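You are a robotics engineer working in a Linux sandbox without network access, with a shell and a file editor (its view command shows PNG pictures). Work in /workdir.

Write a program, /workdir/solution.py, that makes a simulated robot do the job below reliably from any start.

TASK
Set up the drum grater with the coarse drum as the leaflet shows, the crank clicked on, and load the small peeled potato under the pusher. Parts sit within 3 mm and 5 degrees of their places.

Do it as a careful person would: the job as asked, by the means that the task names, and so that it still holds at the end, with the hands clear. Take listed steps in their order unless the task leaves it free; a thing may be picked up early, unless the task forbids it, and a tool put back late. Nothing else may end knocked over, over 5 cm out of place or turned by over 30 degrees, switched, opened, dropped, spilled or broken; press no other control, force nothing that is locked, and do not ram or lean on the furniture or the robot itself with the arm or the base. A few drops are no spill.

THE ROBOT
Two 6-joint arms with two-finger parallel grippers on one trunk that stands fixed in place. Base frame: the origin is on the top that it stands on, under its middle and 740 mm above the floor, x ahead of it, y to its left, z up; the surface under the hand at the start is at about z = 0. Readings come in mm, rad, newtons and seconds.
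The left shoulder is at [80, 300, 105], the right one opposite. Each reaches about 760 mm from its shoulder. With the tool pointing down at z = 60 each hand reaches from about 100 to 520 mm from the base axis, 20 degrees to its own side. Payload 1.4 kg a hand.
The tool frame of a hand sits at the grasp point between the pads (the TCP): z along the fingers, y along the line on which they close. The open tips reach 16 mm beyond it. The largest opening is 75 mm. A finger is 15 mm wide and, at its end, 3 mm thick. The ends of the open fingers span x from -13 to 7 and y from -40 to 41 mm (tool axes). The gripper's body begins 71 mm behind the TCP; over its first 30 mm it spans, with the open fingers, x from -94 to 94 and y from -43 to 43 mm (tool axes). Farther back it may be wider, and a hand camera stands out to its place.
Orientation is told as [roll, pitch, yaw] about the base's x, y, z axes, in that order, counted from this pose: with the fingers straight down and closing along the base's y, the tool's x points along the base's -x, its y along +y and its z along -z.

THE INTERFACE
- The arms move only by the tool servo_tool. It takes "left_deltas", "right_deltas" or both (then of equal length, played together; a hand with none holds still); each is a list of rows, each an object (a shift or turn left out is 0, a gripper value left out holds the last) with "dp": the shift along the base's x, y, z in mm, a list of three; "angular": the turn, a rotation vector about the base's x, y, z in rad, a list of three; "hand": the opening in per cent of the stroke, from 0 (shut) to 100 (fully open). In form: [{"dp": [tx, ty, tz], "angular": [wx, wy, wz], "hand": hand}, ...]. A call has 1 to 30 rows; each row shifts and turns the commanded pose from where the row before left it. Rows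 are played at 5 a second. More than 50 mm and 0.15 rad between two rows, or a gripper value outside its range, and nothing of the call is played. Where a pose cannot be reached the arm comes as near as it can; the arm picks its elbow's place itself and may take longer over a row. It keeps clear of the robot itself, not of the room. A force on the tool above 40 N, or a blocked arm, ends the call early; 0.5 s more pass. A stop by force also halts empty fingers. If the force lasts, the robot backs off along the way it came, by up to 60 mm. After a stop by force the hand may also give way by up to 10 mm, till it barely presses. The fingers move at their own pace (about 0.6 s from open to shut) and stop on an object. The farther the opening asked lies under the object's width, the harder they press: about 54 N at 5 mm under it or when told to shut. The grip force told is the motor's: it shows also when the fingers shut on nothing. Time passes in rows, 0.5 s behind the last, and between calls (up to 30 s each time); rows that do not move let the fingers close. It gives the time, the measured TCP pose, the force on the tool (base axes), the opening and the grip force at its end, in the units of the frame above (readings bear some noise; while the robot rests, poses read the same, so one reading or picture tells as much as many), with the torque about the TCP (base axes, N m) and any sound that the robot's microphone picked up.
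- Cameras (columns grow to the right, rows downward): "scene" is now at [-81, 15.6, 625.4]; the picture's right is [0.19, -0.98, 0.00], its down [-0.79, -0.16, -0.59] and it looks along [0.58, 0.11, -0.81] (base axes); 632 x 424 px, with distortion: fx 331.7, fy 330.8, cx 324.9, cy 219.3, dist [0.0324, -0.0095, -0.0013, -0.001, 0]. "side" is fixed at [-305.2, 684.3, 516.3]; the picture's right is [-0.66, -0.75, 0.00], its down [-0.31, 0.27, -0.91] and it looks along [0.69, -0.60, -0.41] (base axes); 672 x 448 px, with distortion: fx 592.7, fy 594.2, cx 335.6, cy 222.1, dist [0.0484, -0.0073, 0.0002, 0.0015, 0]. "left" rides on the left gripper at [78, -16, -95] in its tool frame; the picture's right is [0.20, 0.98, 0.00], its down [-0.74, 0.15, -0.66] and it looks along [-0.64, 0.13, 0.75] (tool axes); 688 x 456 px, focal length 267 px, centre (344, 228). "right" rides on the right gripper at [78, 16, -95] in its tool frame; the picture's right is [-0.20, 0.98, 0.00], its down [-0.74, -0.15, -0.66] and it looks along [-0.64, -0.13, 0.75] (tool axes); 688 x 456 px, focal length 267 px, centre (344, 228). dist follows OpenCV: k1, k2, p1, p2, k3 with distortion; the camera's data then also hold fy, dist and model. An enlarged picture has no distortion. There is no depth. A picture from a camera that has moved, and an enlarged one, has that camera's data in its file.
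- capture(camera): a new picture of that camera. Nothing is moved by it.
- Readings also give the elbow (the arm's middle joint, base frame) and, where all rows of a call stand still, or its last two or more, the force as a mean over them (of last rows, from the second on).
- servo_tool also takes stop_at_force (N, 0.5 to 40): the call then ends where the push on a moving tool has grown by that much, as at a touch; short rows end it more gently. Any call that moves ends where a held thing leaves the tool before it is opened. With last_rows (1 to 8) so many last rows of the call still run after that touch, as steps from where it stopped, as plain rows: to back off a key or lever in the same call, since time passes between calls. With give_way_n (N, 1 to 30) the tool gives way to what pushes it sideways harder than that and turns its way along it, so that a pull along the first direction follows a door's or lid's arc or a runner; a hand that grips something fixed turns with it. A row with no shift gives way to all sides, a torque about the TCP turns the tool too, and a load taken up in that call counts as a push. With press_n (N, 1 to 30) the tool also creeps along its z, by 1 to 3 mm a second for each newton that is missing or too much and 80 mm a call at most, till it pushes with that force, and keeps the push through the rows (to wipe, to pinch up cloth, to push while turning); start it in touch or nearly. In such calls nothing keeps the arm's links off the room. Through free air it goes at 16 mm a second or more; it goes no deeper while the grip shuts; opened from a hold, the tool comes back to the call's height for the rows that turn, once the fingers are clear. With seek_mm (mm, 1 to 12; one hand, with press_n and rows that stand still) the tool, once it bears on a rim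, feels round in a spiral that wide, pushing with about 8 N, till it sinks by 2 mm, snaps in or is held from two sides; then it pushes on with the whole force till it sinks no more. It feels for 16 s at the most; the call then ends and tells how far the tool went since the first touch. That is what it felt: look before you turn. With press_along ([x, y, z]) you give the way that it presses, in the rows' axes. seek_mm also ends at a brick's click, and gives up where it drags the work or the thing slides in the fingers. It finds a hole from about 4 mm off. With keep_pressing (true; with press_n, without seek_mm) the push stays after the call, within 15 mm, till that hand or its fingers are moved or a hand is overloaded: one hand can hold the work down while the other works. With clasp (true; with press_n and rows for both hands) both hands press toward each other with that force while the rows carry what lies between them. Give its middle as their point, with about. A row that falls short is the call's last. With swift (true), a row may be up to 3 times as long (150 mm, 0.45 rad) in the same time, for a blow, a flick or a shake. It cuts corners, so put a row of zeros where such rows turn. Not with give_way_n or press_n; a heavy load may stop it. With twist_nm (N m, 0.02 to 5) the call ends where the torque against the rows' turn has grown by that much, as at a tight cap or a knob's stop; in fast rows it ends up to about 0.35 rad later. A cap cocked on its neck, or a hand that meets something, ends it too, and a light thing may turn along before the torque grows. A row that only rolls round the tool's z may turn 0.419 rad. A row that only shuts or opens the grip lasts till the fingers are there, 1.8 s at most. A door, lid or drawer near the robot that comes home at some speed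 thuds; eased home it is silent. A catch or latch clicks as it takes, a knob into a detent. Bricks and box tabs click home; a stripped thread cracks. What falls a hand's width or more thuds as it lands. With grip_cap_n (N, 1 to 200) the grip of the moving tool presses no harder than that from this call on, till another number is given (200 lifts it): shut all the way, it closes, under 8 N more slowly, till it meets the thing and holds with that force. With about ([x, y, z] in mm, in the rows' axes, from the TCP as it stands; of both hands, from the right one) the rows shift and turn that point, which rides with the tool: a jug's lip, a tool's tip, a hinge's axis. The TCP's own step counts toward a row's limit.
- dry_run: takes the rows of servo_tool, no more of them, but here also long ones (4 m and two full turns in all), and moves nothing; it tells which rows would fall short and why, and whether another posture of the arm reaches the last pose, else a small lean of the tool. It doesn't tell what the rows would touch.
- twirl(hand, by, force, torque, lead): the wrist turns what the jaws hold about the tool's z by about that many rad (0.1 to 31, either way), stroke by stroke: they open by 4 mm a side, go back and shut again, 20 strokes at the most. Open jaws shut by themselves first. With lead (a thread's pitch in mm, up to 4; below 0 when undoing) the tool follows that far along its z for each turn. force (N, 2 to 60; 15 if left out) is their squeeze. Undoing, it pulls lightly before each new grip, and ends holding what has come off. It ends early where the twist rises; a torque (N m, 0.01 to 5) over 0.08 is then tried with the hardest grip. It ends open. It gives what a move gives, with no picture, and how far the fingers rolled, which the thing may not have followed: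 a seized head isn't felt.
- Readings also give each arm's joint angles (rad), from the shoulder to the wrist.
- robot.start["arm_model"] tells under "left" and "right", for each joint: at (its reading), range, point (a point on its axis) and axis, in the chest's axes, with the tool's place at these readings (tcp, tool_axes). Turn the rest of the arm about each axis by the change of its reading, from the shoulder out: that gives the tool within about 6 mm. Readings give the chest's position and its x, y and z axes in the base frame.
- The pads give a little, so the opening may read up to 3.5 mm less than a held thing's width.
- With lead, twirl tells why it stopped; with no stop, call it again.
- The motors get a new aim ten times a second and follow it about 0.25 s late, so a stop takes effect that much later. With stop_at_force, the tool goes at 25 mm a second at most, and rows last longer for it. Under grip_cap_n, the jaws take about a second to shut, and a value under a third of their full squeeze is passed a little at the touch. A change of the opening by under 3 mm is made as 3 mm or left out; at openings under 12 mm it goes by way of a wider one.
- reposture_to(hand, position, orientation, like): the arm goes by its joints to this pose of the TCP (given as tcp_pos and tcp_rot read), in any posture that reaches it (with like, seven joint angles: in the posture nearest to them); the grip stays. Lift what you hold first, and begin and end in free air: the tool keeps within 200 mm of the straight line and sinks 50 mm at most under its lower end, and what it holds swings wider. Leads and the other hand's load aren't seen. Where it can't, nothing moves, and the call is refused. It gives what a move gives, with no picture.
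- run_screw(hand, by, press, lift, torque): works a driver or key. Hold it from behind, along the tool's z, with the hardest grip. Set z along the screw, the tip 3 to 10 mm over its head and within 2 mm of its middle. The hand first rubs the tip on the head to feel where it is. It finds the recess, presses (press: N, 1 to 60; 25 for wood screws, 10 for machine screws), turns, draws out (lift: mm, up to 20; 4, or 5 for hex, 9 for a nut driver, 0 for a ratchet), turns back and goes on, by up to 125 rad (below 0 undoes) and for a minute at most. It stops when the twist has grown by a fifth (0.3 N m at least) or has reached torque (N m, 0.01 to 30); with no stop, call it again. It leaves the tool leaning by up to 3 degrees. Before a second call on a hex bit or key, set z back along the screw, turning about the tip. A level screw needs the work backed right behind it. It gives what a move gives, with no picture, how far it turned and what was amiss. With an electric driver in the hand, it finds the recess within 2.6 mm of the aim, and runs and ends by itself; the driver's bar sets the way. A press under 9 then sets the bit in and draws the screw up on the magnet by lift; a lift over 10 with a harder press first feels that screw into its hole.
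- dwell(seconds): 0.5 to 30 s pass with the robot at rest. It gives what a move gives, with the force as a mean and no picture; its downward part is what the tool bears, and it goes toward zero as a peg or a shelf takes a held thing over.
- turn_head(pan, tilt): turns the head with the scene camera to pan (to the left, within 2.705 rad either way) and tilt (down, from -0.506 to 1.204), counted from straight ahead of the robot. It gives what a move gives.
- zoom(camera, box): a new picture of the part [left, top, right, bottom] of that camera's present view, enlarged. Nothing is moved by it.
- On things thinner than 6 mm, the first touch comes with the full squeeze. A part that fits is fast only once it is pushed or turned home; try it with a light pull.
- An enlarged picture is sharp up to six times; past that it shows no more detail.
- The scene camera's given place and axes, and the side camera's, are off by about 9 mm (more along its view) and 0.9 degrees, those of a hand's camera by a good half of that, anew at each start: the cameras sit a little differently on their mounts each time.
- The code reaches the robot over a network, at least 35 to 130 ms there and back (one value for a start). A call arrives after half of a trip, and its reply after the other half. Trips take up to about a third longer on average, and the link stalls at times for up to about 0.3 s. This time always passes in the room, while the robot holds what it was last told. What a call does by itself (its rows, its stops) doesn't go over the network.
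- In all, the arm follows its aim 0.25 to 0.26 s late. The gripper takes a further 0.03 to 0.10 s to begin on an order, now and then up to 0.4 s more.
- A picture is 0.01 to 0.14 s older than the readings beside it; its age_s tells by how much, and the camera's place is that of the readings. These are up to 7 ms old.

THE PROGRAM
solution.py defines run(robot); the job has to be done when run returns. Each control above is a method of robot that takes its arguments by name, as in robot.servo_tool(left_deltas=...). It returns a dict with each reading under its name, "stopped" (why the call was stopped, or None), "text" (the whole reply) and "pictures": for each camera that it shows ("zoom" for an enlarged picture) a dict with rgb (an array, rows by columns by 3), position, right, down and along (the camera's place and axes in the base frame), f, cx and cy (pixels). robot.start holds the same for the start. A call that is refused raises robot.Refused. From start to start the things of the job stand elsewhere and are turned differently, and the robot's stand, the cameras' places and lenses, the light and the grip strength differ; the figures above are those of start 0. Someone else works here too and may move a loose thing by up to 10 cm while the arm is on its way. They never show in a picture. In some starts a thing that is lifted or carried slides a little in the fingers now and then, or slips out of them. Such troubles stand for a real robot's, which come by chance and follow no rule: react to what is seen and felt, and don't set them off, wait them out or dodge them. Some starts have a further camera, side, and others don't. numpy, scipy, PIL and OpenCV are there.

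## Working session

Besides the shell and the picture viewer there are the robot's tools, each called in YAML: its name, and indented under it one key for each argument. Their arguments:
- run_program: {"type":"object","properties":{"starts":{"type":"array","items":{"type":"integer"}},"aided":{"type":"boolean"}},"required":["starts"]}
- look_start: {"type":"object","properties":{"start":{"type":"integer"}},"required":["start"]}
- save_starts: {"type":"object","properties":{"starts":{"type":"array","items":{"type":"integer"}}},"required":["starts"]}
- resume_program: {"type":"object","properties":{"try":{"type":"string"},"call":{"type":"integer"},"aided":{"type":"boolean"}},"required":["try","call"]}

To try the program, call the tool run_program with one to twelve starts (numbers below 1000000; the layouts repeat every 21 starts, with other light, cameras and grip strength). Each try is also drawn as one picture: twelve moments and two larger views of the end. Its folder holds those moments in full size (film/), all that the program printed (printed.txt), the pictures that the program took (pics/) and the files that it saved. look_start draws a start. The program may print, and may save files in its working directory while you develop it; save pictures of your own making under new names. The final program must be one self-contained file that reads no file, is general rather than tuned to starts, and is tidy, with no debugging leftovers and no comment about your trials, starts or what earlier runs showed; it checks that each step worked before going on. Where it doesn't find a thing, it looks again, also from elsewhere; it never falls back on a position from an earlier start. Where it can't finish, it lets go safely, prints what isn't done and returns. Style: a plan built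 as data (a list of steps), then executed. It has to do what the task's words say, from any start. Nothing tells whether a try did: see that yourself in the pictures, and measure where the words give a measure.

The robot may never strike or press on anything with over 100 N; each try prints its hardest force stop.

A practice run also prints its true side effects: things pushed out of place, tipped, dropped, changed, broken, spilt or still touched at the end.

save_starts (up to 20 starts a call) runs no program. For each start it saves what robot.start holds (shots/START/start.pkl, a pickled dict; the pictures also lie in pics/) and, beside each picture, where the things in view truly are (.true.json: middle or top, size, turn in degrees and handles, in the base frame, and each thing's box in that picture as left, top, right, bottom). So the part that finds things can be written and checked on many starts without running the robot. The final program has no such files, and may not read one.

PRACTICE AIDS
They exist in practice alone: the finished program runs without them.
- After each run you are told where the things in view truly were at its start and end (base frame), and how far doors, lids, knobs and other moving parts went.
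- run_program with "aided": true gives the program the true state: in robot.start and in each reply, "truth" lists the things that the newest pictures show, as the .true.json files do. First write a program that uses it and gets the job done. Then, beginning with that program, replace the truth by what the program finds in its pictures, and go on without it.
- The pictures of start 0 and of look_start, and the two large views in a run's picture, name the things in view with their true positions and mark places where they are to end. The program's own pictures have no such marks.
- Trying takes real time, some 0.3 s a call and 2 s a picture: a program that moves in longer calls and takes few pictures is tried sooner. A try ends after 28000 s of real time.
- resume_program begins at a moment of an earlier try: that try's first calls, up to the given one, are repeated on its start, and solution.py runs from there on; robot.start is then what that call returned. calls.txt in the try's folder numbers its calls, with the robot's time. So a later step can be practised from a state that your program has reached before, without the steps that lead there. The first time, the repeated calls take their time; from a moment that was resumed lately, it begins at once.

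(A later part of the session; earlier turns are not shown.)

```bash
cd /workdir; cat src/a_geom.py src/b_shape.py src/c_parts.py
```

```text
import collections
import functools
import itertools
import math
import re

import cv2
import numpy as np
from scipy.spatial.distance import cdist
from scipy.spatial.transform import Rotation

# ----------------------------------------------------------------------------
# Poses: 4 x 4 matrices, millimetres and radians
# ----------------------------------------------------------------------------

X, Y, Z = np.eye(3)
DEG = math.pi / 180


def unit(v):
    v = np.asarray(v, float)
    return v / np.maximum(np.linalg.norm(v, axis=-1, keepdims=True), 1e-12)


def rot(vector):
    return cv2.Rodrigues(np.asarray(vector, float))[0]


def rotvec(R):
    return Rotation.from_matrix(R).as_rotvec()


def pose(p=(0, 0, 0), R=np.eye(3)):
    T = np.eye(4)
    T[:3, :3], T[:3, 3] = R, p
    return T


def turn(vector, about=(0, 0, 0)):
    R = rot(vector)
    return pose(about - R @ np.asarray(about, float), R)


def frame(p, z, y):
    """The pose at p whose z axis is z and whose y axis lies nearest to y."""
    z = unit(z)
    x = unit(np.cross(y, z))
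    return pose(p, np.column_stack([x, np.cross(z, x), z]))


def inv(T):
    out = np.zeros_like(T)
    out[..., :3, :3] = np.swapaxes(T[..., :3, :3], -1, -2)
    out[..., :3, 3] = -np.einsum('...ji,...j->...i', T[..., :3, :3], T[..., :3, 3])
    out[..., 3, 3] = 1
    return out


def apply(T, points):
    return np.asarray(points, float) @ np.swapaxes(T[..., :3, :3], -1, -2) + (
        T[:3, 3] if T.ndim == 2 else T[..., None, :3, 3])


def shifted(T, d):
    return pose(d) @ T


def nudged(T, step):
    """T shifted by step[:3] and turned by step[3:] about its own origin."""
    return pose(T[:3, 3] + step[:3], rot(step[3:]) @ T[:3, :3])


def step_to(A, B):
    return np.concatenate([B[:3, 3] - A[:3, 3], rotvec(B[:3, :3] @ A[:3, :3].T)])


def gap(A, B):
    step = step_to(A, B)
    return np.linalg.norm(step[:3]), np.linalg.norm(step[3:])


def wrap(angle):
    return (angle + math.pi) % (2 * math.pi) - math.pi


def yaw_of(T):
    return math.atan2(T[1, 0], T[0, 0])


# ----------------------------------------------------------------------------
# Arm kinematics
# ----------------------------------------------------------------------------

SIDE = {'left': 1.0, 'right': -1.0}
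OTHER = {'left': 'right', 'right': 'left'}
TOOL_DOWN = np.diag([-1.0, 1.0, -1.0])
UPPER_ARM, FOREARM, FOREARM_BEND, WRIST = 264.0, 252.24, 0.24017, 74.04
TOOL_AHEAD, TOOL_ASIDE = 166.3, 44.0
Q_LOW = np.array([-2.5, -1.536, 0.035, -1.536, -1.536, -2.059])
Q_HIGH = np.array([2.5, 2.059, 3.054, 1.536, 1.536, 2.059])


def column(side):
    return np.array([60.0, 300 * SIDE[side], 105.0])


def chain(side, q):
    """Points (shoulder, elbow, wrist, wrist end), joint axes and tool pose."""
    q = np.asarray(q, float)
    angle = [q[..., i, None] for i in range(6)]
    out = np.cos(angle[0]) * X + np.sin(angle[0]) * Y
    across = np.cos(angle[0]) * Y - np.sin(angle[0]) * X

    def leaning(a):
        return np.sin(a) * out + np.cos(a) * Z

    pitch = angle[1] + angle[2] + angle[3]
    shoulder = column(side) + 20 * out
    elbow = shoulder + UPPER_ARM * leaning(angle[1])
    wrist = elbow + FOREARM * leaning(angle[1] + angle[2] - FOREARM_BEND)
    end = wrist + WRIST * leaning(pitch)
    z = np.cos(angle[4]) * leaning(pitch) + np.sin(angle[4]) * across
    x0 = leaning(pitch + math.pi / 2)
    x = np.cos(angle[5]) * x0 + np.sin(angle[5]) * np.cross(z, x0)
    T = np.zeros(q.shape[:-1] + (4, 4))
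    T[..., :3, :] = np.stack([x, np.cross(z, x), z, end + TOOL_AHEAD * z + TOOL_ASIDE * x], -1)
    T[..., 3, 3] = 1
    return (shoulder, elbow, wrist, end), (Z + 0 * z, across, across, across, -x0, z), T


def forward(side, q):
    return chain(side, q)[2]


def jacobian(side, q):
    (shoulder, elbow, wrist, end), axes, T = chain(side, q)
    pivots = (column(side), shoulder, elbow, wrist, end, end)
    return np.array([np.concatenate([np.cross(a, T[:3, 3] - p), a]) for a, p in zip(axes, pivots)]).T


def inverse(side, T):
    """Joint angles for tool poses, and how far inside their ranges they lie."""
    x, z = T[..., :3, 0], T[..., :3, 2]
    end = T[..., :3, 3] - TOOL_AHEAD * z - TOOL_ASIDE * x - column(side)
    q1 = np.arctan2(end[..., 1], end[..., 0])
    c, s = np.cos(q1), np.sin(q1)
    pitch = np.arctan2(z[..., 0] * c + z[..., 1] * s, z[..., 2])
    q5 = np.arcsin(np.clip(z[..., 1] * c - z[..., 0] * s, -1, 1))
    r = np.hypot(end[..., 0], end[..., 1]) - 20 - WRIST * np.sin(pitch)
    h = end[..., 2] - WRIST * np.cos(pitch)
    cos_elbow = (r * r + h * h - UPPER_ARM ** 2 - FOREARM ** 2) / (2 * UPPER_ARM * FOREARM)
    bend = np.arccos(np.clip(cos_elbow, -1, 1))
    q2 = np.arctan2(r, h) - np.arctan2(FOREARM * np.sin(bend), UPPER_ARM + FOREARM * np.cos(bend))
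    q3 = bend + FOREARM_BEND
    x0 = np.stack([np.cos(pitch) * c, np.cos(pitch) * s, -np.sin(pitch)], -1)
    q6 = np.arctan2((x * np.cross(z, x0)).sum(-1), (x * x0).sum(-1))
    q = np.stack([q1, q2, q3, wrap(pitch - q2 - q3), q5, q6], -1)
    room = np.minimum(q - Q_LOW, Q_HIGH - q).min(-1)
    return q, np.minimum(np.minimum(room, bend - 0.3), 1.4 - np.abs(q5))


def read_pose(reply, side):
    R = Rotation.from_euler('xyz', reply[side + '_tcp_rot']).as_matrix() @ TOOL_DOWN
    return pose(reply[side + '_tcp_pos'], R)
# ----------------------------------------------------------------------------
# Shapes: unions of convex solids, with the lines that show in a picture
# ----------------------------------------------------------------------------

COLOURS = ('green', 'red', 'cream', 'steel', 'yellow', 'black', 'wood', 'potato')


class Solid:
    """A convex body lofted through rings of corners that run anticlockwise."""

    def __init__(self, colour, rings, lines=True, shown=slice(None)):
        rings = np.asarray(rings, float)
        after = np.roll(rings, -1, 1)
        axis = unit(np.cross(rings[0], after[0]).sum(0))
        walls = unit(np.cross(after[1:] - rings[:-1], rings[1:] - after[:-1]))
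        caps = np.broadcast_to(axis, rings[:1].shape)
        faces = np.concatenate([-caps, walls, caps])
        normals = np.concatenate([walls.reshape(-1, 3), [-axis, axis]])
        self.colour = COLOURS.index(colour)
        self.corners = rings.reshape(-1, 3)
        self.planes = normals, (self.corners @ normals.T).max(0)
        self.centre = (self.corners.min(0) + self.corners.max(0)) / 2
        self.half = self.corners.max(0) - self.centre
        self.radius = np.linalg.norm(self.corners - self.centre, axis=1).max()
        self.wires = np.concatenate([np.stack(ends, -2).reshape(-1, 2, 3)
                                     for ends in ((rings, after), (rings[:-1], rings[1:]))])
        around = np.stack([rings, after, faces[:-1], faces[1:]], -2)[shown].reshape(-1, 4, 3)
        along = np.stack([rings[:-1], rings[1:], np.roll(walls, 1, 1), walls], -2).reshape(-1, 4, 3)
        self.edges = np.concatenate([around, along])[:None if lines else 0]

    def mark(self, ring, normal):
        """Adds the outline of an opening in the face with this normal."""
        normal = np.broadcast_to(normal, ring.shape)
        self.edges = np.concatenate([self.edges, np.stack([ring, np.roll(ring, -1, 0), normal, normal], 1)])
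        return self

    def height_over(self, points):
        """How far points lie outside at the least; below zero inside."""
        return (points @ self.planes[0].T - self.planes[1]).max(-1)

    def blocks(self, eye, rays):
        """Which of the stretches from eye to eye + rays pass through the body."""
        normals, offsets = self.planes
        slope = rays @ normals.T
        with np.errstate(divide='ignore', invalid='ignore'):
            t = (offsets - 0.2 - normals @ eye) / slope
        enter = np.where(slope < 0, t, 0).max(1)
        return enter < np.where(slope >= 0, t, 1).min(1)


def circle(centre, radius, axis=Z, corners=40):
    a = np.arange(corners) * 2 * math.pi / corners
    u = np.roll(np.abs(axis), 1)
    return centre + radius * (np.outer(np.cos(a), u) + np.outer(np.sin(a), np.cross(axis, u)))


def oblong(centre, length, width, radius=0.0):
    """A level rectangle, with round corners if radius is given."""
    points = []
    for k, (i, j) in enumerate([(1, 1), (-1, 1), (-1, -1), (1, -1)]):
        for a in (k + np.linspace(0, 1, 6 if radius else 1)) * math.pi / 2:
            points.append([i * (length / 2 - radius) + radius * math.cos(a),
                           j * (width / 2 - radius) + radius * math.sin(a), 0])
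    return np.array(points) + centre


def lathe(colour, profile, axis=Z, origin=(0, 0, 0), corners=40, lines=True):
    """A round body from (place along the axis, radius) pairs."""
    return Solid(colour, [circle(origin + h * axis, r, axis, corners) for h, r in profile], lines)


def block(colour, x, y, z, radius=0.0, lines=True):
    """A box from its spans along x, y and z."""
    middle = np.array([sum(x) / 2, sum(y) / 2, 0])
    return Solid(colour, [oblong(middle + h * Z, x[1] - x[0], y[1] - y[0], radius) for h in z], lines)


class Shape:
    """A rigid thing made of solids."""

    def __init__(self, *solids):
        self.solids = solids
        self.corners = np.concatenate([s.corners for s in solids])
        self.centre = (self.corners.min(0) + self.corners.max(0)) / 2
        self.half = self.corners.max(0) - self.centre
        self.radius = np.linalg.norm(self.corners - self.centre, axis=1).max()
        self.edges = np.concatenate([s.edges for s in solids])
        self.colours = np.concatenate([np.full(len(s.edges), s.colour) for s in solids])
        bend = (self.edges[:, 2] * self.edges[:, 3]).sum(1)
        self.crisp = (bend < math.cos(28 * DEG)) | (self.edges[:, 2] == self.edges[:, 3]).all(1)

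    def lines(self, eye, count):
        """Evenly spread points on the lines that face the eye.

        Gives their edges, their places along these, and whether they are on an outline.
        """
        a, b, n1, n2 = self.edges.transpose(1, 0, 2)
        sight = unit(eye - a)
        f1, f2 = (n1 * sight).sum(1), (n2 * sight).sum(1)
        outline = (f1 > 0) != (f2 > 0)
        shown = np.flatnonzero(outline | self.crisp & (np.minimum(f1, f2) > 0.05))
        length = np.linalg.norm(np.cross(b[shown] - a[shown], sight[shown]), axis=1) + 1e-9
        ends = np.cumsum(length)
        at = (np.arange(count) + 0.5) / count * ends[-1]
        k = np.searchsorted(ends, at)
        return shown[k], 1 - (ends[k] - at) / length[k], outline[shown[k]]

    def on_edges(self, edge, t):
        return self.edges[edge, 0] + t[:, None] * (self.edges[edge, 1] - self.edges[edge, 0])

    def hides(self, eye, points):
        rays = points - eye
        length = np.linalg.norm(rays, axis=1)
        hidden = np.zeros(len(points), bool)
        for solid in self.solids:
            to = solid.centre - eye
            ahead = rays @ to / length
            near = np.flatnonzero(~hidden & (to @ to - ahead ** 2 < solid.radius ** 2)
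                                  & (ahead - solid.radius < length))
            if len(near) and (to @ to > (solid.radius + 12) ** 2 or solid.height_over(eye) > 12):
                hidden[near] = solid.blocks(eye, rays[near])
        return hidden

    def height_over(self, points, reach=40.0):
        """The clearance of points from the shape, told truly only up to reach."""
        out = np.full(len(points), reach)
        near = np.flatnonzero((np.abs(points - self.centre) < self.half + reach).all(1))
        for solid in self.solids if len(near) else ():
            close = near[(np.abs(points[near] - solid.centre) < solid.half + reach).all(1)]
            out[close] = np.minimum(out[close], solid.height_over(points[close]))
        return out

    @functools.lru_cache(maxsize=200)
    def skin(self, spacing):
        """Points spread over the shape's corners and edges."""
        a, b = np.concatenate([s.wires for s in self.solids]).transpose(1, 0, 2)
        points = np.concatenate([np.linspace(p, q, int(np.linalg.norm(q - p) / spacing * 2) + 2) for p, q in zip(a, b)])
        chosen, distance = [], np.linalg.norm(points - self.centre, axis=1) + spacing
        while distance.max() > 0.6 * spacing:
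            chosen.append(points[distance.argmax()])
            distance = np.minimum(distance, np.linalg.norm(points - chosen[-1], axis=1))
        return np.array(chosen)


class Bowl(Shape):
    """A round shape that is open at the top, so that a finger can reach in."""

    def __init__(self, colour, profile):
        super().__init__(lathe(colour, profile))
        corners = np.array([(0, 0), *profile], float)
        self.wall = np.concatenate([np.linspace(a, b, 16) for a, b in zip(corners, corners[1:])])

    def height_over(self, points, reach=40.0):
        out = np.full(len(points), reach)
        near = (np.abs(points - self.centre) < self.half + reach).all(1)
        flat = np.column_stack([points[near, 2], np.hypot(points[near, 0], points[near, 1])])
        out[near] = np.minimum(cdist(flat, self.wall).min(1) - 1, reach)
        return out


class Balls:
    """A rough shape made of spheres."""

    def __init__(self, centres, radii):
        self.centres, self.radii = centres, radii

    def hides(self, eye, points):
        rays, to = points - eye, self.centres - eye
        t = np.clip(rays @ to.T / (rays ** 2).sum(1)[:, None], 0, 1)
        return (np.linalg.norm(t[..., None] * rays[:, None] - to, axis=-1) < self.radii).any(1)

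    def height_over(self, points, reach=40.0):
        return np.minimum((cdist(points, self.centres) - self.radii).min(1), reach)


class Frame:
    """A pose that is counted from a parent frame, or from the robot's base."""

    def __init__(self, name, T=np.eye(4), shape=None, parent=None):
        self.name, self.local, self.shape, self.parent = name, T, shape, parent
        self.slack = np.zeros((6, 6))

    @property
    def T(self):
        return self.local if self.parent is None else self.parent.T @ self.local

    @property
    def centre(self):
        return apply(self.T, self.shape.centre)

    def lineage(self):
        return [self] + (self.parent.lineage() if self.parent else [])

    def attach(self, parent, T=None):
        """Hangs the frame on another parent, staying where it is or going to T."""
        T = self.T if T is None else T
        self.parent, self.local = parent, T if parent is None else inv(parent.T) @ T


def hidden_by(things, eye, points):
    hidden = np.zeros(len(points), bool)
    for thing in things:
        back = inv(thing.T)
        open_ = np.flatnonzero(~hidden)
        hidden[open_] = thing.shape.hides(apply(back, eye), apply(back, points[open_]))
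    return hidden
# ----------------------------------------------------------------------------
# The things of the job, and the robot's own body
# ----------------------------------------------------------------------------

def at(x=0.0, y=0.0, z=0.0):
    return np.array([x, y, z], float)


def drum_shape(colour):
    return Shape(lathe(colour, [(0, 29.5), (8.1, 29.5)], X).mark(circle(at(), 23.8, X), -X),
                 lathe('steel', [(8.1, 26.3), (74, 26.3)], X),
                 lathe(colour, [(74, 26.8), (80.2, 26.8), (83.7, 23.8)], X),
                 lathe(colour, [(83.7, 5.8), (104, 5.8), (107, 4)], X, corners=24))


def with_pin_holes(solid, x, y, z):
    for sign in (1, -1):
        solid.mark(circle(at(x, sign * y, z), 4.1, Y, 16), sign * Y)
    return solid


def hopper():
    solid = block('cream', (-29, 29), (-27, 27), (62, 156)).mark(oblong(at(z=156), 52, 48), Z)
    for sign in (1, -1):
        solid.mark(np.array([at(29 * sign, y, z) for y, z in ((24, 62), (24, 156), (-24, 156), (-24, 62))]), sign * X)
    return solid


def plate_shape():
    plate = block('black', (-35.7, 34), (-99.4, 99.4), (0, 0.7), 8.8)
    for x, y in itertools.product((-20.8, 19.2), (-96.2, -49.8, 49.8, 96.2)):
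        plate.mark(circle(at(x, y, 0.7), 3, Z, 12), Z)
    return Shape(plate, lathe('black', [(0, 42), (64, 42)], corners=12, lines=False))


def leaflet_shape():
    """A card that leans back on a stand, its foot on the y axis."""
    up, out = at(0.451, 0, 0.893), at(-0.893, 0, 0.451)

    def outline(low, high, right, left):
        return np.array([low * up + left * Y, low * up + right * Y, high * up + right * Y, high * up + left * Y])

    card = Solid('cream', [outline(2, 305, -210, 210) - out, outline(2, 305, -210, 210)])
    for panel in ((11, 275, -201, 201), (100, 188, -201, 0), (100, 188, 0, 201)):
        card.mark(outline(*panel), out)
    return Shape(card, Solid('cream', [oblong(at(100), 190, 416), oblong(at(154, 0, 266), 30, 416)], False))


SHAPES = {
    'base': Shape(
        block('green', (-95, 95), (-58, 58), (0, 13.8), 24.6),
        lathe('green', [(13.8, 41.1), (17.6, 41.1)], origin=at(-36)),
        block('green', (20.3, 69.7), (-23.7, 23.7), (13.8, 80), 4),
        with_pin_holes(Solid('green', [oblong(at(45, 0, z), 36 - c, 34 - c)
                                       for z, c in ((80, 0), (99.8, 0), (104, 5.8))]), 45, 17, 92)),
    'housing': Shape(
        with_pin_holes(block('cream', (-25, 25), (-24, 24), (0, 33.1)), 0, 24, 12.1),
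        lathe('cream', [(-42.2, 31.7), (40.1, 31.7)], X, at(z=62))
        .mark(circle(at(-42.2, 0, 62), 27.6, X), -X).mark(circle(at(40.1, 0, 62), 6.6, X, 16), X),
        hopper()),
    'pin': Shape(
        lathe('red', [(0, 9), (17.4, 9)], X, corners=24),
        lathe('steel', [(17.4, 3.55), (72.3, 3.55), (74, 2)], X, corners=24)),
    'drum': drum_shape('red'),
    'fine drum': drum_shape('yellow'),
    'crank': Shape(
        lathe('green', [(0, 11), (23.8, 11)], X, corners=24).mark(circle(at(), 7.85, X, 24), -X),
        block('green', (18.1, 24), (-7.2, 7.2), (-57.3, -5)),
        lathe('red', [(24.5, 8), (28.2, 10.9), (54.4, 10.9), (56, 9)], X, at(z=-52), 24)),
    'pusher': Shape(
        block('green', (-24.6, 24.6), (-22.7, 22.7), (0, 47), 3),
        block('green', (-29, 29), (-27, 27), (47, 50.4), 5),
        lathe('green', [(50.4, 8.8), (60.6, 8.8)], corners=24),
        lathe('green', [(60.6, 8.8), (64.5, 14.8), (74, 14.8)], corners=24)),
    'bowl': Bowl('steel', [(0, 36), (10, 41.9), (21, 46.2), (47, 49.8)]),
    'potato': Shape(lathe('potato', [(-23 * math.cos(a), 21 * math.sin(a)) for a in np.linspace(0.2, 2.94, 11)],
                          X, corners=20)),
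    'board': Shape(block('wood', (-125, 125), (-115, 115), (0, 10), 10)),
    'leaflet': leaflet_shape(),
    'plate': plate_shape(),
}

# The wooden cradles on which parts are laid out, in the level frame under the part's near end.
CRADLES = {'pin': Shape(block('wood', (21, 61), (-15, 15), (10, 26))),
           'drum': Shape(block('wood', (24, 72), (-31, 31), (10, 27)))}

# What a thing rests on: its own directions that can point up, the usual ones first.
RESTS = {
    'board': [[Z]], 'leaflet': [[Z]], 'base': [[Z]],
    'housing': [[Z], [X, Y, -Y], [-X, -Z]],
    'drum': [[Z], [X]], 'fine drum': [[Z]],
    'pusher': [[Z], [X, Y, -Z]],
    'bowl': [[Z]],
    'crank': [[Y, -Y]],
    'pin': [[at(0.34, 0, 0.94), at(-0.1, 0, 1)], [X]],
    'potato': [[Z]],
}
ROUGHNESS = {'potato': 1.0, 'leaflet': 0.7}    # mm, where a shape is known less well than usual
ROUND = {'bowl': Z, 'drum': X, 'fine drum': X, 'pin': X, 'potato': X}

WEIGHTS = {'base': 0.0, 'bowl': 0.6, 'housing': 1.5, 'pin': 0.2, 'drum': 0.9, 'crank': 0.3, 'potato': 0.45, 'pusher': 0.6}


# Where a part ends on another and the way it goes there; how far from home it is clear of the other,
# first touches it, and is let go; its point that touches first; the hardest push at the entry and after it (N);
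# and its play across the way.
Seat = collections.namedtuple('Seat', 'on local way clear touch short lead nudge push play')
SEATS = {
    'bowl': Seat('base', pose(at(-36, 0, 13.8)), -Z, 8, 4, 1.5, at(), 2, 2, 2.5),
    'housing': Seat('base', pose(at(45, 0, 80)), -Z, 24, 24, 0, at(), 7, 12, 0.7),
    'pin': Seat('housing', pose(at(0, -41.4, 12.1), rot(math.pi / 2 * Z)), Y, 57, 57, 18, at(74), 3.5, 6, 0.5),
    'drum': Seat('housing', pose(at(-50.3, 0, 61.4)), X, 99, 76, 12, at(84), 3.5, 6, 0.6),
    'crank': Seat('housing', pose(at(41, 0, 61.6)), -X, 16, 16, 0, at(), 4, 30, 0.6),
    'potato': Seat('housing', pose(at(0, 0, 109)), -Z, 68, 62, 54, at(), 2, 2, 3),
    'pusher': Seat('housing', pose(at(0, 0, 129.5)), -Z, 27, 27, 5, at(), 3, 3, 1),
}


def spins(axis, step, span=360):
    return np.array([turn(a * DEG * axis) for a in range(0, span, step)])


# Turns that leave a part as it is.
TURNS = {'bowl': spins(Z, 15), 'pin': spins(X, 10), 'drum': spins(X, 10), 'pusher': spins(Z, 180),
         'potato': np.concatenate([spins(X, 15), turn(math.pi * Z) @ spins(X, 15)])}


def variants(name, T):
    return T @ TURNS.get(name, np.eye(4)[None])


def on_seat(thing):
    return thing.name in SEATS and thing.parent is not None and thing.parent.name == SEATS[thing.name].on


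def miss(thing):
    """How far a part is from its seat: along its way, across it, and in angle."""
    seat = SEATS[thing.name]
    middle = at() if thing.name == 'crank' else thing.shape.centre
    off = apply(seat.local, middle) - apply(thing.local, middle)
    along, R = off @ seat.way, seat.local[:3, :3].T @ thing.local[:3, :3]
    if thing.name in ROUND:
        angle = math.acos(min(1, ROUND[thing.name] @ R @ ROUND[thing.name]))
    else:
        angle = min(np.linalg.norm(rotvec(R @ T[:3, :3])) for T in variants(thing.name, np.eye(4)))
    return along, np.linalg.norm(off - along * seat.way), angle


def in_line(thing):
    """The pose nearest to a part's own that lies squarely on the way to its seat."""
    seat = SEATS[thing.name]
    R = seat.local[:3, :3].T @ thing.local[:3, :3]
    axis = X if thing.name == 'crank' else ROUND.get(thing.name)
    if axis is None:
        home = min(variants(thing.name, seat.local), key=lambda T: gap(T, thing.local)[1])
    else:
        home = seat.local @ pose(R=rot(np.cross(R @ axis, axis)) @ R)
        home[:3, :3] = Rotation.from_matrix(home[:3, :3]).as_matrix()
    return shifted(home, -miss(thing)[0] * seat.way)


def resting(shape, up, spot, yaw):
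    """The pose of a shape that stands with this direction up and its middle over a spot."""
    R = rot(yaw * Z) @ frame((0, 0, 0), up, Y if abs(up[1]) < 0.5 else X)[:3, :3].T
    return pose(spot - R @ shape.centre * [1, 1, 0] - (shape.corners @ R[2]).min() * Z, R)


# Sections through a finger: z, back and front along x, inner and outer face beyond the gap.
FINGER = ((-61, -62, 7.3, 4, 25), (-50, -63, 7.3, 3.2, 22.5), (-29.5, -43.3, 7.2, 1.9, 14.2),
          (-13.5, -28.7, 7.1, 0.9, 7.5), (-3.5, -19.8, 7.1, 0.3, 5.6), (8.5, -8.6, 7, 0, 3.6),
          (13.7, -3.5, 6.9, 0, 2.6))


def span(a, b):
    return min(a, b), max(a, b)


def camera_mount(side):
    m = -SIDE[side]
    return frame((77.5, 16 * m, -95.5), (-0.643, -0.133 * m, 0.7543), (-0.7385, -0.1532 * m, -0.6566))


@functools.lru_cache(maxsize=400)
def finger_solids(opening):
    solids = []
    for sign in (1, -1):
        rings = []
        for z, back, front, inner, outer in FINGER:
            low, high = span(sign * (opening / 2 + inner), sign * (opening / 2 + outer))
            rings.append([(front, high, z), (back, high, z), (back, low, z), (front, low, z)])
        solids += [Solid('black', rings[k:k + 2], k > 1, slice(1, 2 if k == 5 else 0)) for k in range(6)]
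    return solids


@functools.lru_cache(maxsize=400)
def hand_shape(side, opening):
    m, half = -SIDE[side], opening / 2
    boxes = [((-50, 12), span(m * (-half - 24), m * (33 - half)), (-76, -60)),
             ((-90, -35), span(m * (half + 24), m * (half - 33)), (-76, -58)),
             ((-94, 6), (-45, 45), (-92, -71)),
             ((-94, -70), (-16, 16), (-122, -92)),
             ((79, 104), span(m * 2, m * 34), (-124, -96)),
             ((-15, 79), span(m * 2, m * 20), (-130, -112))]
    return Shape(*finger_solids(opening), *(block('black', *box, lines=False) for box in boxes),
                 lathe('black', [(-175, 31), (-92, 31)], origin=at(-TOOL_ASIDE), corners=8, lines=False))


@functools.lru_cache(maxsize=400)
def hand_skin(side, opening):
    """Points on the fingers, and on the rest of the hand."""
    solids = hand_shape(side, opening).solids
    return Shape(*solids[:12]).skin(13), Shape(*solids[12:]).skin(30)


@functools.lru_cache(maxsize=400)
def finger_skin(opening):
    """Close points on the front halves of the fingers."""
    solids = finger_solids(opening)
    return Shape(*solids[2:6], *solids[8:]).skin(5)


LINK_RADII = np.array([52, 40, 38, 42, 56, 46, 36, 36, 38, 48, 46, 42, 40.0])


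def link_centres(side, q):
    (shoulder, elbow, wrist, end), axes, _ = chain(side, q)
    ahead = unit(wrist - elbow)
    bracket = elbow + 60 * (math.cos(FOREARM_BEND) * np.cross(ahead, axes[1]) - math.sin(FOREARM_BEND) * ahead)
    upper = [shoulder + t * (elbow - shoulder) for t in (0, 0.27, 0.5, 0.73, 1)]
    fore = [bracket + t * (wrist - bracket) for t in (0.1, 0.35, 0.55, 0.77, 1)]
    return np.stack(upper + fore + [end, end + 50 * axes[4], end + 85 * axes[4]], -2)


TRUNK = Frame('trunk', shape=Balls(np.array([at(-80 * t, 0, 30 + 600 * t) for t in np.linspace(0, 1, 16)]),
                                   np.array([70, 65] + [45] * 12 + [65, 75.0])))
```

```bash
cd /workdir; cat src/d_view.py src/e_fit.py src/f_space.py
```

```text
# ----------------------------------------------------------------------------
# Pictures, and fitting shapes to them
# ----------------------------------------------------------------------------

DIRECTIONS = 8


def ramp(value, low, high):
    return np.clip((value - low) / (high - low), 0, 1)


def camera_pose(picture):
    return frame(picture['position'], picture['along'], picture['down'])


def sample(image, points):
    points = points.astype(np.float32).reshape(len(points), -1, 2)
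    return cv2.remap(image, points, None, cv2.INTER_LINEAR)


class View:
    """A picture without distortion, tied to the frame of its camera."""

    def __init__(self, camera, picture, white=None):
        rgb = np.asarray(picture['rgb'])
        self.camera, self.f = camera, float(picture['f'])
        self.middle = np.array([picture['cx'], picture['cy']], float) - 0.5
        self.size = np.array(rgb.shape[1::-1])
        if 'dist' in picture:
            K = np.array([[self.f, 0, self.middle[0]], [0, self.f, self.middle[1]], [0, 0, 1]])
            lens = K * [[1, 1, 1], [1, picture['fy'] / self.f, 1], [1, 1, 1]]
            maps = cv2.initUndistortRectifyMap(lens, np.asarray(picture['dist'], float), None, K,
                                               tuple(self.size), cv2.CV_32FC1)
            rgb = cv2.remap(rgb, *maps, cv2.INTER_CUBIC, borderMode=cv2.BORDER_REPLICATE)
        self.rgb = rgb
        smooth = cv2.GaussianBlur(rgb.astype(np.float32), (0, 0), 0.7)
        self.white = self.find_white(smooth) if white is None else white
        level = 110 * np.log(smooth + 60)
        self.slopes = [cv2.Scharr(level, cv2.CV_32F, *d, scale=1 / 32) for d in ((1, 0), (0, 1))]
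        self.colours = self.classify(smooth / self.white)
        self.maps = {}

    @staticmethod
    def find_white(rgb):
        """The colour cast, from the pale surfaces in the picture."""
        flat = rgb[::4, ::4].reshape(-1, 3)
        top, low = flat.max(1), flat.min(1)
        pale = flat[(low > 0.7 * top) & (top > 90) & (top < 248)]
        cast = np.median(pale / pale.mean(1, keepdims=True), 0) if len(pale) > 200 else np.ones(3)
        return cast.astype(np.float32)

    @staticmethod
    def classify(rgb):
        """For each of COLOURS, how well each pixel matches it, from 0 to 1."""
        r, g, b = cv2.split(rgb + 6)
        top = np.maximum(np.maximum(r, g), b)
        tint = 1 - np.minimum(np.minimum(r, g), b) / top
        green = ramp(g / r, 1.06, 1.2) * ramp(g / b, 0.98, 1.08)
        red = ramp(r / g, 1.45, 1.9) * ramp(b / g, 0.66, 0.8)
        cream = ramp(tint, 0.36, 0.24) * ramp(top, 45, 75) * (1 - green)
        yellow = ramp(b / g, 0.5, 0.38) * ramp(g / r, 0.66, 0.74)
        black = ramp(top, 125, 90) * ramp(tint, 0.36, 0.24) * (1 - green)
        wood = ramp(r / g, 1.15, 1.25) * ramp(b / g, 0.88, 0.78) * (1 - yellow)
        potato = ramp(b / g, 0.86, 0.76) * ramp(g / r, 0.82, 0.88) * ramp(g / r, 1.12, 1.04) * (1 - yellow)
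        return [green, red, cream, 1 - np.maximum(green, red), yellow, black, wood, potato]

    def pixels(self, local):
        return self.middle + self.f * local[..., :2] / np.maximum(local[..., 2:], 1.0)

    def project(self, points):
        return self.pixels(apply(inv(self.camera.T), points))

    def inside(self, pixels, border=3):
        return ((pixels >= border) & (pixels < self.size - 1 - border)).all(-1)

    def rays(self, pixels):
        local = np.concatenate([(pixels - self.middle) / self.f, np.ones(pixels.shape[:-1] + (1,))], -1)
        return local @ self.camera.T[:3, :3].T

    def on_level(self, pixels, z):
        """Where the rays through these pixels come down to the height z."""
        eye, rays = self.camera.T[:3, 3], self.rays(np.asarray(pixels, float))
        return eye + rays * (z - eye[2]) / np.minimum(rays[..., 2:], -1e-3)

    @staticmethod
    def sharpness(gx, gy, nx, ny):
        """The picture's slope across a line, less its slope along the line."""
        across = np.sqrt(((gx * nx + gy * ny) ** 2).sum(-1))
        return across, np.maximum(across - 1.5 * np.sqrt(((gy * nx - gx * ny) ** 2).sum(-1)), 0)

    def search_maps(self, shrink):
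        """Maps of edges by direction, then of colours, at a smaller size."""
        if shrink not in self.maps:
            size = tuple(-(-self.size // shrink))
            maps = []
            for a in np.arange(DIRECTIONS) * math.pi / DIRECTIONS:
                edge = self.sharpness(*self.slopes, math.cos(a), math.sin(a))[1]
                edge = cv2.dilate(edge * edge / (edge * edge + 9), np.ones((shrink | 1,) * 2, np.uint8))
                edge = cv2.resize(edge, size, interpolation=cv2.INTER_AREA)
                maps.append(cv2.GaussianBlur(edge, (0, 0), 0.7) - 0.5 * cv2.GaussianBlur(edge, (0, 0), 4))
            self.maps[shrink] = maps + [cv2.resize(c, size, interpolation=cv2.INTER_AREA) for c in self.colours]
        return self.maps[shrink]


class Trace:
    """The points on a thing's lines that a view should show."""

    def __init__(self, view, thing, others=(), count=400, border=3):
        shape, T = thing.shape, thing.T
        eye = view.camera.T[:3, 3]
        own_eye = apply(inv(T), eye)
        edge, t, outline = shape.lines(own_eye, count)
        own = shape.on_edges(edge, t)
        to_camera = inv(view.camera.T) @ T
        local = apply(to_camera, own)
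        keep = np.flatnonzero((local[:, 2] > 15) & view.inside(view.pixels(local), border))
        keep = keep[~shape.hides(own_eye, own[keep])]
        self.unhidden = len(keep)
        keep = keep[~hidden_by([o for o in others if o is not thing], eye, apply(T, own[keep]))]
        self.view, self.thing, self.share = view, thing, len(keep) / count
        self.edge, self.t, self.outline, self.own = edge[keep], t[keep], outline[keep], own[keep]
        self.colour = shape.colours[self.edge]
        a, b, n1, n2 = shape.edges[self.edge].transpose(1, 0, 2)
        local = local[keep]
        self.pixels = view.pixels(local)
        along = unit(view.pixels(local + 0.1 * unit(b - a) @ to_camera[:3, :3].T) - self.pixels)
        outward = view.pixels(local + 0.1 * (n1 + n2) @ to_camera[:3, :3].T) - self.pixels
        normal = along[:, ::-1] * [1, -1]
        self.normal = normal * np.where((normal * outward).sum(1) < 0, -1, 1)[:, None]
        self.scale = view.f / local[:, 2]

    def __len__(self):
        return len(self.edge)

    def now(self):
        return self.view.project(apply(self.thing.T, self.own))

    def colour_at(self, pixels):
        out = np.zeros(pixels.shape[:-1], np.float32)
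        for c in np.unique(self.colour):
            mine = self.colour == c
            out[mine] = sample(self.view.colours[c], pixels[mine]).reshape(out[mine].shape)
        return out

    def find_edges(self, reach, most=4):
        """Looks along the normals for edges: their offsets, and how good they are."""
        steps = np.arange(-reach - 1, reach + 2)
        line = self.pixels[:, None] + steps[:, None] * self.normal[:, None]
        aside = self.normal[:, None, ::-1] * [1.5, -1.5]
        gx, gy = (sum(sample(s, line + k * aside) for k in (-1, 0, 1)) / 3 for s in self.view.slopes)
        slope, clean = self.view.sharpness(gx, gy, self.normal[:, :1, None], self.normal[:, 1:, None])
        inner = self.colour_at(line - 2.2 * self.normal[:, None])
        outer = self.colour_at(line + 2.2 * self.normal[:, None])
        match = np.where(self.outline[:, None], inner, np.maximum(inner, outer))
        good = clean ** 2 / (clean ** 2 + 4) * (0.25 + 0.75 * match)
        before, here, after = slope[:, :-2], slope[:, 1:-1], slope[:, 2:]
        good = np.where((here > before) & (here >= after), good[:, 1:-1], 0)
        place = steps[1:-1] + 0.5 * (after - before) / np.maximum(2 * here - before - after, 1e-6)
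        best = np.argsort(-good, 1)[:, :most]
        self.good = np.take_along_axis(good, best, 1)
        self.offsets = np.where(self.good > 0, np.take_along_axis(place, best, 1), 1e3)

    def weigh(self, moved, spread):
        """For points moved along their normals: how far off their edges lie, and how surely."""
        miss = self.offsets - moved[..., None]
        w = self.good * np.exp(-0.5 * (miss / spread) ** 2)
        total = w.sum(-1)
        return (w * miss).sum(-1) / (total + 1e-9), total / (total + 0.15)
def slack(mm, degrees):
    """How far a pose may be off: standard deviations along and about three axes."""
    return np.diag(np.concatenate([np.broadcast_to(mm, 3), np.broadcast_to(degrees, 3) * DEG]))


def level_slack(mm, degrees):
    return slack((mm, mm, 0), (0, 0, degrees))


def match_template(maps, layers, pixels, weights, low, span):
    """Sums the maps under a set of points for every shift from low to low + span."""
    total = np.zeros(span[::-1], np.float32)
    height, width = maps[0].shape
    for layer, (x, y), weight in zip(layers, (np.rint(pixels).astype(int) + low).tolist(), weights):
        x0, y0, x1, y1 = max(x, 0), max(y, 0), min(x + span[0], width), min(y + span[1], height)
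        if x0 < x1 and y0 < y1:
            total[y0 - y:y1 - y, x0 - x:x1 - x] += weight * maps[layer][y0:y1, x0:x1]
    return total


def template(trace, shrink):
    """Points to match for a trace: (index in the trace, layer, offset in pixels, weight)."""
    index = np.arange(len(trace))
    direction = np.arctan2(trace.normal[:, 1], trace.normal[:, 0]) / math.pi * DIRECTIONS
    tinted = index[trace.outline & (trace.colour != COLOURS.index('steel'))][::2]
    return (np.concatenate([index, tinted]),
            np.concatenate([np.rint(direction).astype(int) % DIRECTIONS, DIRECTIONS + trace.colour[tinted]]),
            np.concatenate([0 * trace.normal, -(1.5 + shrink) * trace.normal[tinted]]),
            np.concatenate([np.full(len(index), 1 / len(index)), np.full(len(tinted), 0.4 / max(len(tinted), 1))]))


class Fit:
    """Moves frames, each within its slack, till the things' lines lie on the pictures' edges."""

    def __init__(self, slacks, scenery):
        self.scenery, self.free, count = scenery, {}, 0
        for f, S in slacks.items():
            S = S[:, np.abs(S).sum(0) > 0]
            self.free[f] = f.local, S, slice(count, count + S.shape[1])
            count += S.shape[1]
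        self.u, self.information = np.zeros(count), np.eye(count)
        self.pairs, self.support = [], {}

    def set(self, u):
        self.u = u
        for f, (start, S, part) in self.free.items():
            f.local = nudged(start, S @ u[part])

    def motion(self, points, thing, observer):
        """How points on a thing move against an observer, by the unknowns."""
        out = np.zeros((len(points), 3, len(self.u)))
        for sign, lineage in ((1, thing.lineage()), (-1, observer.lineage())):
            for f in lineage:
                if f in self.free:
                    _, S, part = self.free[f]
                    R = f.parent.T[:3, :3] if f.parent else np.eye(3)
                    swing = np.cross((R @ S[3:]).T, (points - f.T[:3, 3])[:, None])
                    out[:, :, part] += sign * (R @ S[:3] + swing.transpose(0, 2, 1))
        return out

    def flow(self, trace):
        """How a trace's pixels move by the unknowns."""
        camera = trace.view.camera
        points = apply(trace.thing.T, trace.own)
        local = apply(inv(camera.T), points)
        moves = camera.T[:3, :3].T @ self.motion(points, trace.thing, camera)
        return trace.scale[:, None, None] * (moves[:, :2] - (local[:, :2] / local[:, 2:])[..., None] * moves[:, 2:])

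    def doubt(self, thing, observer, own_points):
        """The standard deviation, in mm, of the worst known of these points of a thing."""
        moves = self.motion(apply(thing.T, own_points), thing, observer)
        return math.sqrt(np.linalg.eigvalsh(moves @ np.linalg.inv(self.information) @ moves.transpose(0, 2, 1)).max())

    def scan(self, trace, most=3):
        """The best few coarse matches of a trace within what is still unknown."""
        root = np.linalg.cholesky(np.linalg.inv(self.information))
        flow = self.flow(trace) @ root
        drift = flow.mean(0)
        spread = drift @ drift.T + np.eye(2)
        to_shift = drift.T @ np.linalg.inv(spread)
        bend = ((flow - drift) @ (np.eye(len(self.u)) - to_shift @ drift)).reshape(-1, len(self.u))
        _, size, modes = np.linalg.svd(bend, full_matrices=False)
        size, modes = size[:4] / math.sqrt(len(trace)), modes[:4]
        window = np.minimum(3 * np.sqrt(np.diag(spread)), 260)
        if window.max() < 5 and size[0] < 1.5:
            return [self.u]
        shrink = int(np.clip(max(window.max() / 28, size[0] / 2.5), 1, max(1, np.ptp(trace.pixels, axis=0).max() / 36)))
        step = 1.3 * shrink / np.maximum(size, 1e-3)
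        while np.prod(2 * np.floor(2.6 / step) + 1) > 140:
            step *= 1.15
        reach = np.ceil(window / shrink).astype(int)
        shifts = shrink * np.stack(np.meshgrid(*(np.arange(-r, r + 1) for r in reach)), -1)
        far = np.einsum('...i,ij,...j', shifts, np.linalg.inv(spread), shifts)
        index, layers, offsets, weights = template(trace, shrink)
        found = []
        for amounts in itertools.product(*(np.arange(-(2.6 // s), 2.6 // s + 1) * s for s in step)):
            if np.linalg.norm(amounts) < 3:
                v = modes.T @ amounts
                pixels = ((trace.pixels + flow @ v)[index] + offsets + 0.5) / shrink - 0.5
                score = match_template(trace.view.search_maps(shrink), layers, pixels, weights, -reach, 2 * reach + 1)
                score = score - 0.008 * (far + v @ v)
                for _ in range(2):
                    at = np.unravel_index(score.argmax(), score.shape)
                    found.append((score[at], v + to_shift @ shifts[at]))
                    score = np.where(np.abs(shifts - shifts[at]).max(-1) < 3 * shrink, -1, score)
        chosen = []
        for _, v in sorted(found, key=lambda item: -item[0]):
            if all(np.sqrt(((flow @ (v - w)) ** 2).sum(1).mean()) > 2.5 * shrink for w in chosen):
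                chosen.append(v)
                if len(chosen) == most:
                    break
        return [self.u + root @ v for v in chosen]

    def polish(self, pairs, mean, information, spreads, count=300):
        """Settles on the nearest edges; gives the information after it and each pair's support.

        Each match has two more unknowns of its own: the thing may show a little swollen or scaled.
        """
        known, size = len(self.u), len(self.u) + 2 * len(pairs)
        prior, support = np.eye(size), dict.fromkeys(pairs, 0.0)
        prior[:known, :known] = information
        for spread in spreads:
            terms = []
            for k, (view, thing) in enumerate(pairs):
                trace = Trace(view, thing, self.scenery, count)
                if len(trace) >= 8:
                    trace.find_edges(int(2.5 * spread + 2))
                    rough = ROUGHNESS.get(thing.name, 0.1) * trace.scale
                    rows = np.zeros((len(trace), size))
                    rows[:, :known] = np.einsum('ni,nij->nj', trace.normal, self.flow(trace))
                    rows[:, known + 2 * k] = trace.outline * np.hypot(0.3, rough)
                    rows[:, known + 2 * k + 1] = 0.003 * (trace.normal * (trace.pixels - trace.pixels.mean(0))).sum(1)
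                    terms.append((trace, rows, rough, min(1, 40 / len(trace)) / (0.3 ** 2 + rough ** 2)))
            step, away = np.zeros(size), np.append(mean - self.u, np.zeros(size - known))
            for width in spread * np.array([1, 1, 1, 0.8, 0.8, 0.65, 0.65]):
                total, pull = prior.copy(), prior @ (away - step)
                for trace, rows, rough, worth in terms:
                    miss, sure = trace.weigh(rows @ step, np.maximum(width, rough)[:, None])
                    weighted = rows.T * (sure * worth / max(1, width))
                    total += weighted @ rows
                    pull += weighted @ miss
                step = step + np.linalg.solve(total, pull)
            self.set(self.u + step[:known])
            for trace, rows, rough, _ in terms:
                miss = (trace.offsets - (rows @ step)[:, None]) / np.maximum(0.9, 0.2 * trace.scale + rough)[:, None]
                support[trace.view, trace.thing] = float((trace.good * np.exp(-0.5 * miss ** 2)).max(1).mean())
        return np.linalg.inv(np.linalg.inv(total)[:known, :known]), support

    def lock(self, view, thing, needed=0.3):
        """Finds a thing in a view, and keeps the match if enough of its lines are there."""
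        trace = Trace(view, thing, self.scenery, 110)
        if len(trace) < 14:
            return False
        mean, results = self.u, []
        for start in self.scan(trace):
            self.set(start)
            information, support = self.polish([(view, thing)], mean, self.information, (4, 2, 1.2), 200)
            off = self.u - mean
            results.append((support[view, thing] - 0.004 * off @ self.information @ off, self.u, information))
        score, u, information = max(results, key=lambda result: result[0])
        self.support[view, thing] = score
        self.set(u if score >= needed else mean)
        if score >= needed:
            self.information = information
            self.pairs.append((view, thing))
        return score >= needed

    def finish(self):
        """Settles all matches together."""
        count = len(self.u)
        self.information, support = self.polish(self.pairs, np.zeros(count), np.eye(count), (1.6, 1.0), 500)
        self.support.update(support)


def match(slacks, scenery, views, things, around):
    """Fits frames to views of things, and of those around them; in another order if the first leaves doubt.

    slacks holds one or more choices of slack for each frame; a later one is tried where an earlier one fails.
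    Gives the best fit, and the pairs of a view and a thing that it should have matched.
    """
    shares = {}
    for view, thing in itertools.product(views, [*things, *around]):
        trace = Trace(view, thing, scenery, 110)
        if len(trace) >= 14 and (len(trace) > 0.3 * trace.unhidden or trace.share > 0.2):
            shares[view, thing] = math.sqrt(trace.share) * (1 if thing in things else 0.3)
    wanted, results = [pair for pair in shares if pair[1] in things], []
    for level, choice in enumerate(slacks):
        for order in itertools.permutations(sorted(views, key=lambda v: -sum(shares.get((v, t), 0) for t in things))):
            fit = Fit(choice, scenery)
            for pair in itertools.product(order, sorted([*things, *around], key=lambda t: -t.shape.radius)):
                if pair in shares:
                    fit.lock(*pair, 0.33)
            fit.finish()
            worth = sum(fit.support[pair] * shares[pair] for pair in fit.pairs) - 0.003 * fit.u @ fit.u - 0.05 * level
            least = min([fit.support[pair] for pair in wanted], default=1) * (fit.u @ fit.u < 45)
            results.append((worth, least, fit.u, fit))
            fit.set(0 * fit.u)
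            if least > 0.58:
                break
        _, least, u, fit = max(results, key=lambda result: result[0])
        if least > 0.45:
            break
    fit.set(u)
    return fit, wanted
# ----------------------------------------------------------------------------
# Keeping clear of things, and finding ways between them
# ----------------------------------------------------------------------------

JOINT_REACH = np.array([450, 480, 400, 260, 200, 130.0])
FAR = 45.0
ROOM_MIDDLE, ROOM_HALF = np.array([200, 0]), np.array([520, 700])    # the arms stay over the table


def clearance(points, obstacles, radii=0.0):
    """The least clearance of each set of points from the table and the obstacles."""
    flat = points.reshape(-1, 3)
    reach = FAR + np.max(radii)
    height = np.minimum(np.minimum(flat[:, 2], reach), (ROOM_HALF - np.abs(flat[:, :2] - ROOM_MIDDLE)).min(1))
    for thing in obstacles:
        height = np.minimum(height, thing.shape.height_over(apply(inv(thing.T), flat), reach))
    return (height.reshape(points.shape[:-1]) - radii).min(-1)


def own_clearance(points, links):
    """The least clearance of each set of a hand's points from the arm's own shoulder and upper arm."""
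    return (np.linalg.norm(points[:, :, None] - links[:, None, :5], axis=-1) - LINK_RADII[:5]).min((1, 2))


class Space:
    """The postures of one arm, with a given opening and load, among obstacles."""

    random = np.random.default_rng(1)

    def __init__(self, side, opening, obstacles, load, shy):
        self.side, self.obstacles, self.shy = side, obstacles, shy
        self.points = np.concatenate([*hand_skin(side, round(opening)), load])

    def clearance(self, q):
        points, links = apply(forward(self.side, q), self.points), link_centres(self.side, q)
        others = [o for o in self.obstacles if o.name != self.side + ' plate']
        return np.minimum.reduce([clearance(points, self.obstacles), own_clearance(points[:, ::2], links) - self.shy - 5,
                                  clearance(links[:, 1:], others, LINK_RADII[1:]) + 5])

    def route(self, start, goal, margins=(38, 26, 16)):
        """Postures to pass through from start to goal, or None."""
        ends = np.array([start, goal])
        room = self.clearance(ends) - 2

        def length(a, b):
            return np.linalg.norm((b - a) * JOINT_REACH, axis=-1)

        def is_free(a, b):
            q = np.linspace(a, b, int(length(a, b) / 16) + 2)
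            needed = np.minimum(margin, (room + 0.2 * length(ends, q[:, None])).min(1))
            return all((self.clearance(q[k::4]) >= needed[k::4]).all() for k in range(min(4, len(q))))

        def grow(tree, target, most):
            k = int(np.argmin(length(np.array([q for q, _ in tree]), target)))
            for share in (1, 0.5, 0.2):
                t = min(1, share * most / (length(tree[k][0], target) + 1e-9))
                q = tree[k][0] + t * (target - tree[k][0])
                if is_free(tree[k][0], q):
                    tree.append((q, k))
                    return q
            return None

        def branch(tree):
            k, out = len(tree) - 1, []
            while k is not None:
                out.append(tree[k][0])
                k = tree[k][1]
            return out

        for margin in margins:
            if is_free(start, goal):
                return [goal]
            trees = [(start, None)], [(goal, None)]
            for n in range(160):
                target = start + self.random.uniform(-0.2, 1.2, 6) * (goal - start)
                target += self.random.normal((0, -0.25, -0.15, -0.1, 0, 0), (0.25, 0.35, 0.35, 0.4, 0.35, 0.4))
                target = np.clip(target, Q_LOW + (0.1, 0.6, 0.7, 0.1, 0.3, 0.1), Q_HIGH - (0.1, 0.3, 0.3, 0.1, 0.3, 0.1))
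                new = grow(trees[n % 2], target, 260)
                met = None if new is None else grow(trees[1 - n % 2], new, 3000)
                if met is not None and np.allclose(met, new):
                    path = branch(trees[0])[::-1] + branch(trees[1])[1:]
                    return self.shorten(path, is_free)[1:]
        return None

    def shorten(self, path, is_free):
        for attempt in range(14):
            k = 0
            while k + 2 < len(path) and attempt % 6 == 0:
                if is_free(path[k], path[k + 2]):
                    del path[k + 1]
                else:
                    k += 1
            if len(path) > 2:
                k = self.random.integers(1, len(path) - 1)
                q = path[k] + self.random.uniform(0, 0.7, 6) * ((path[k - 1] + path[k + 1]) / 2 - path[k])
                if is_free(path[k - 1], q) and is_free(q, path[k + 1]):
                    path[k] = q
        return path
```

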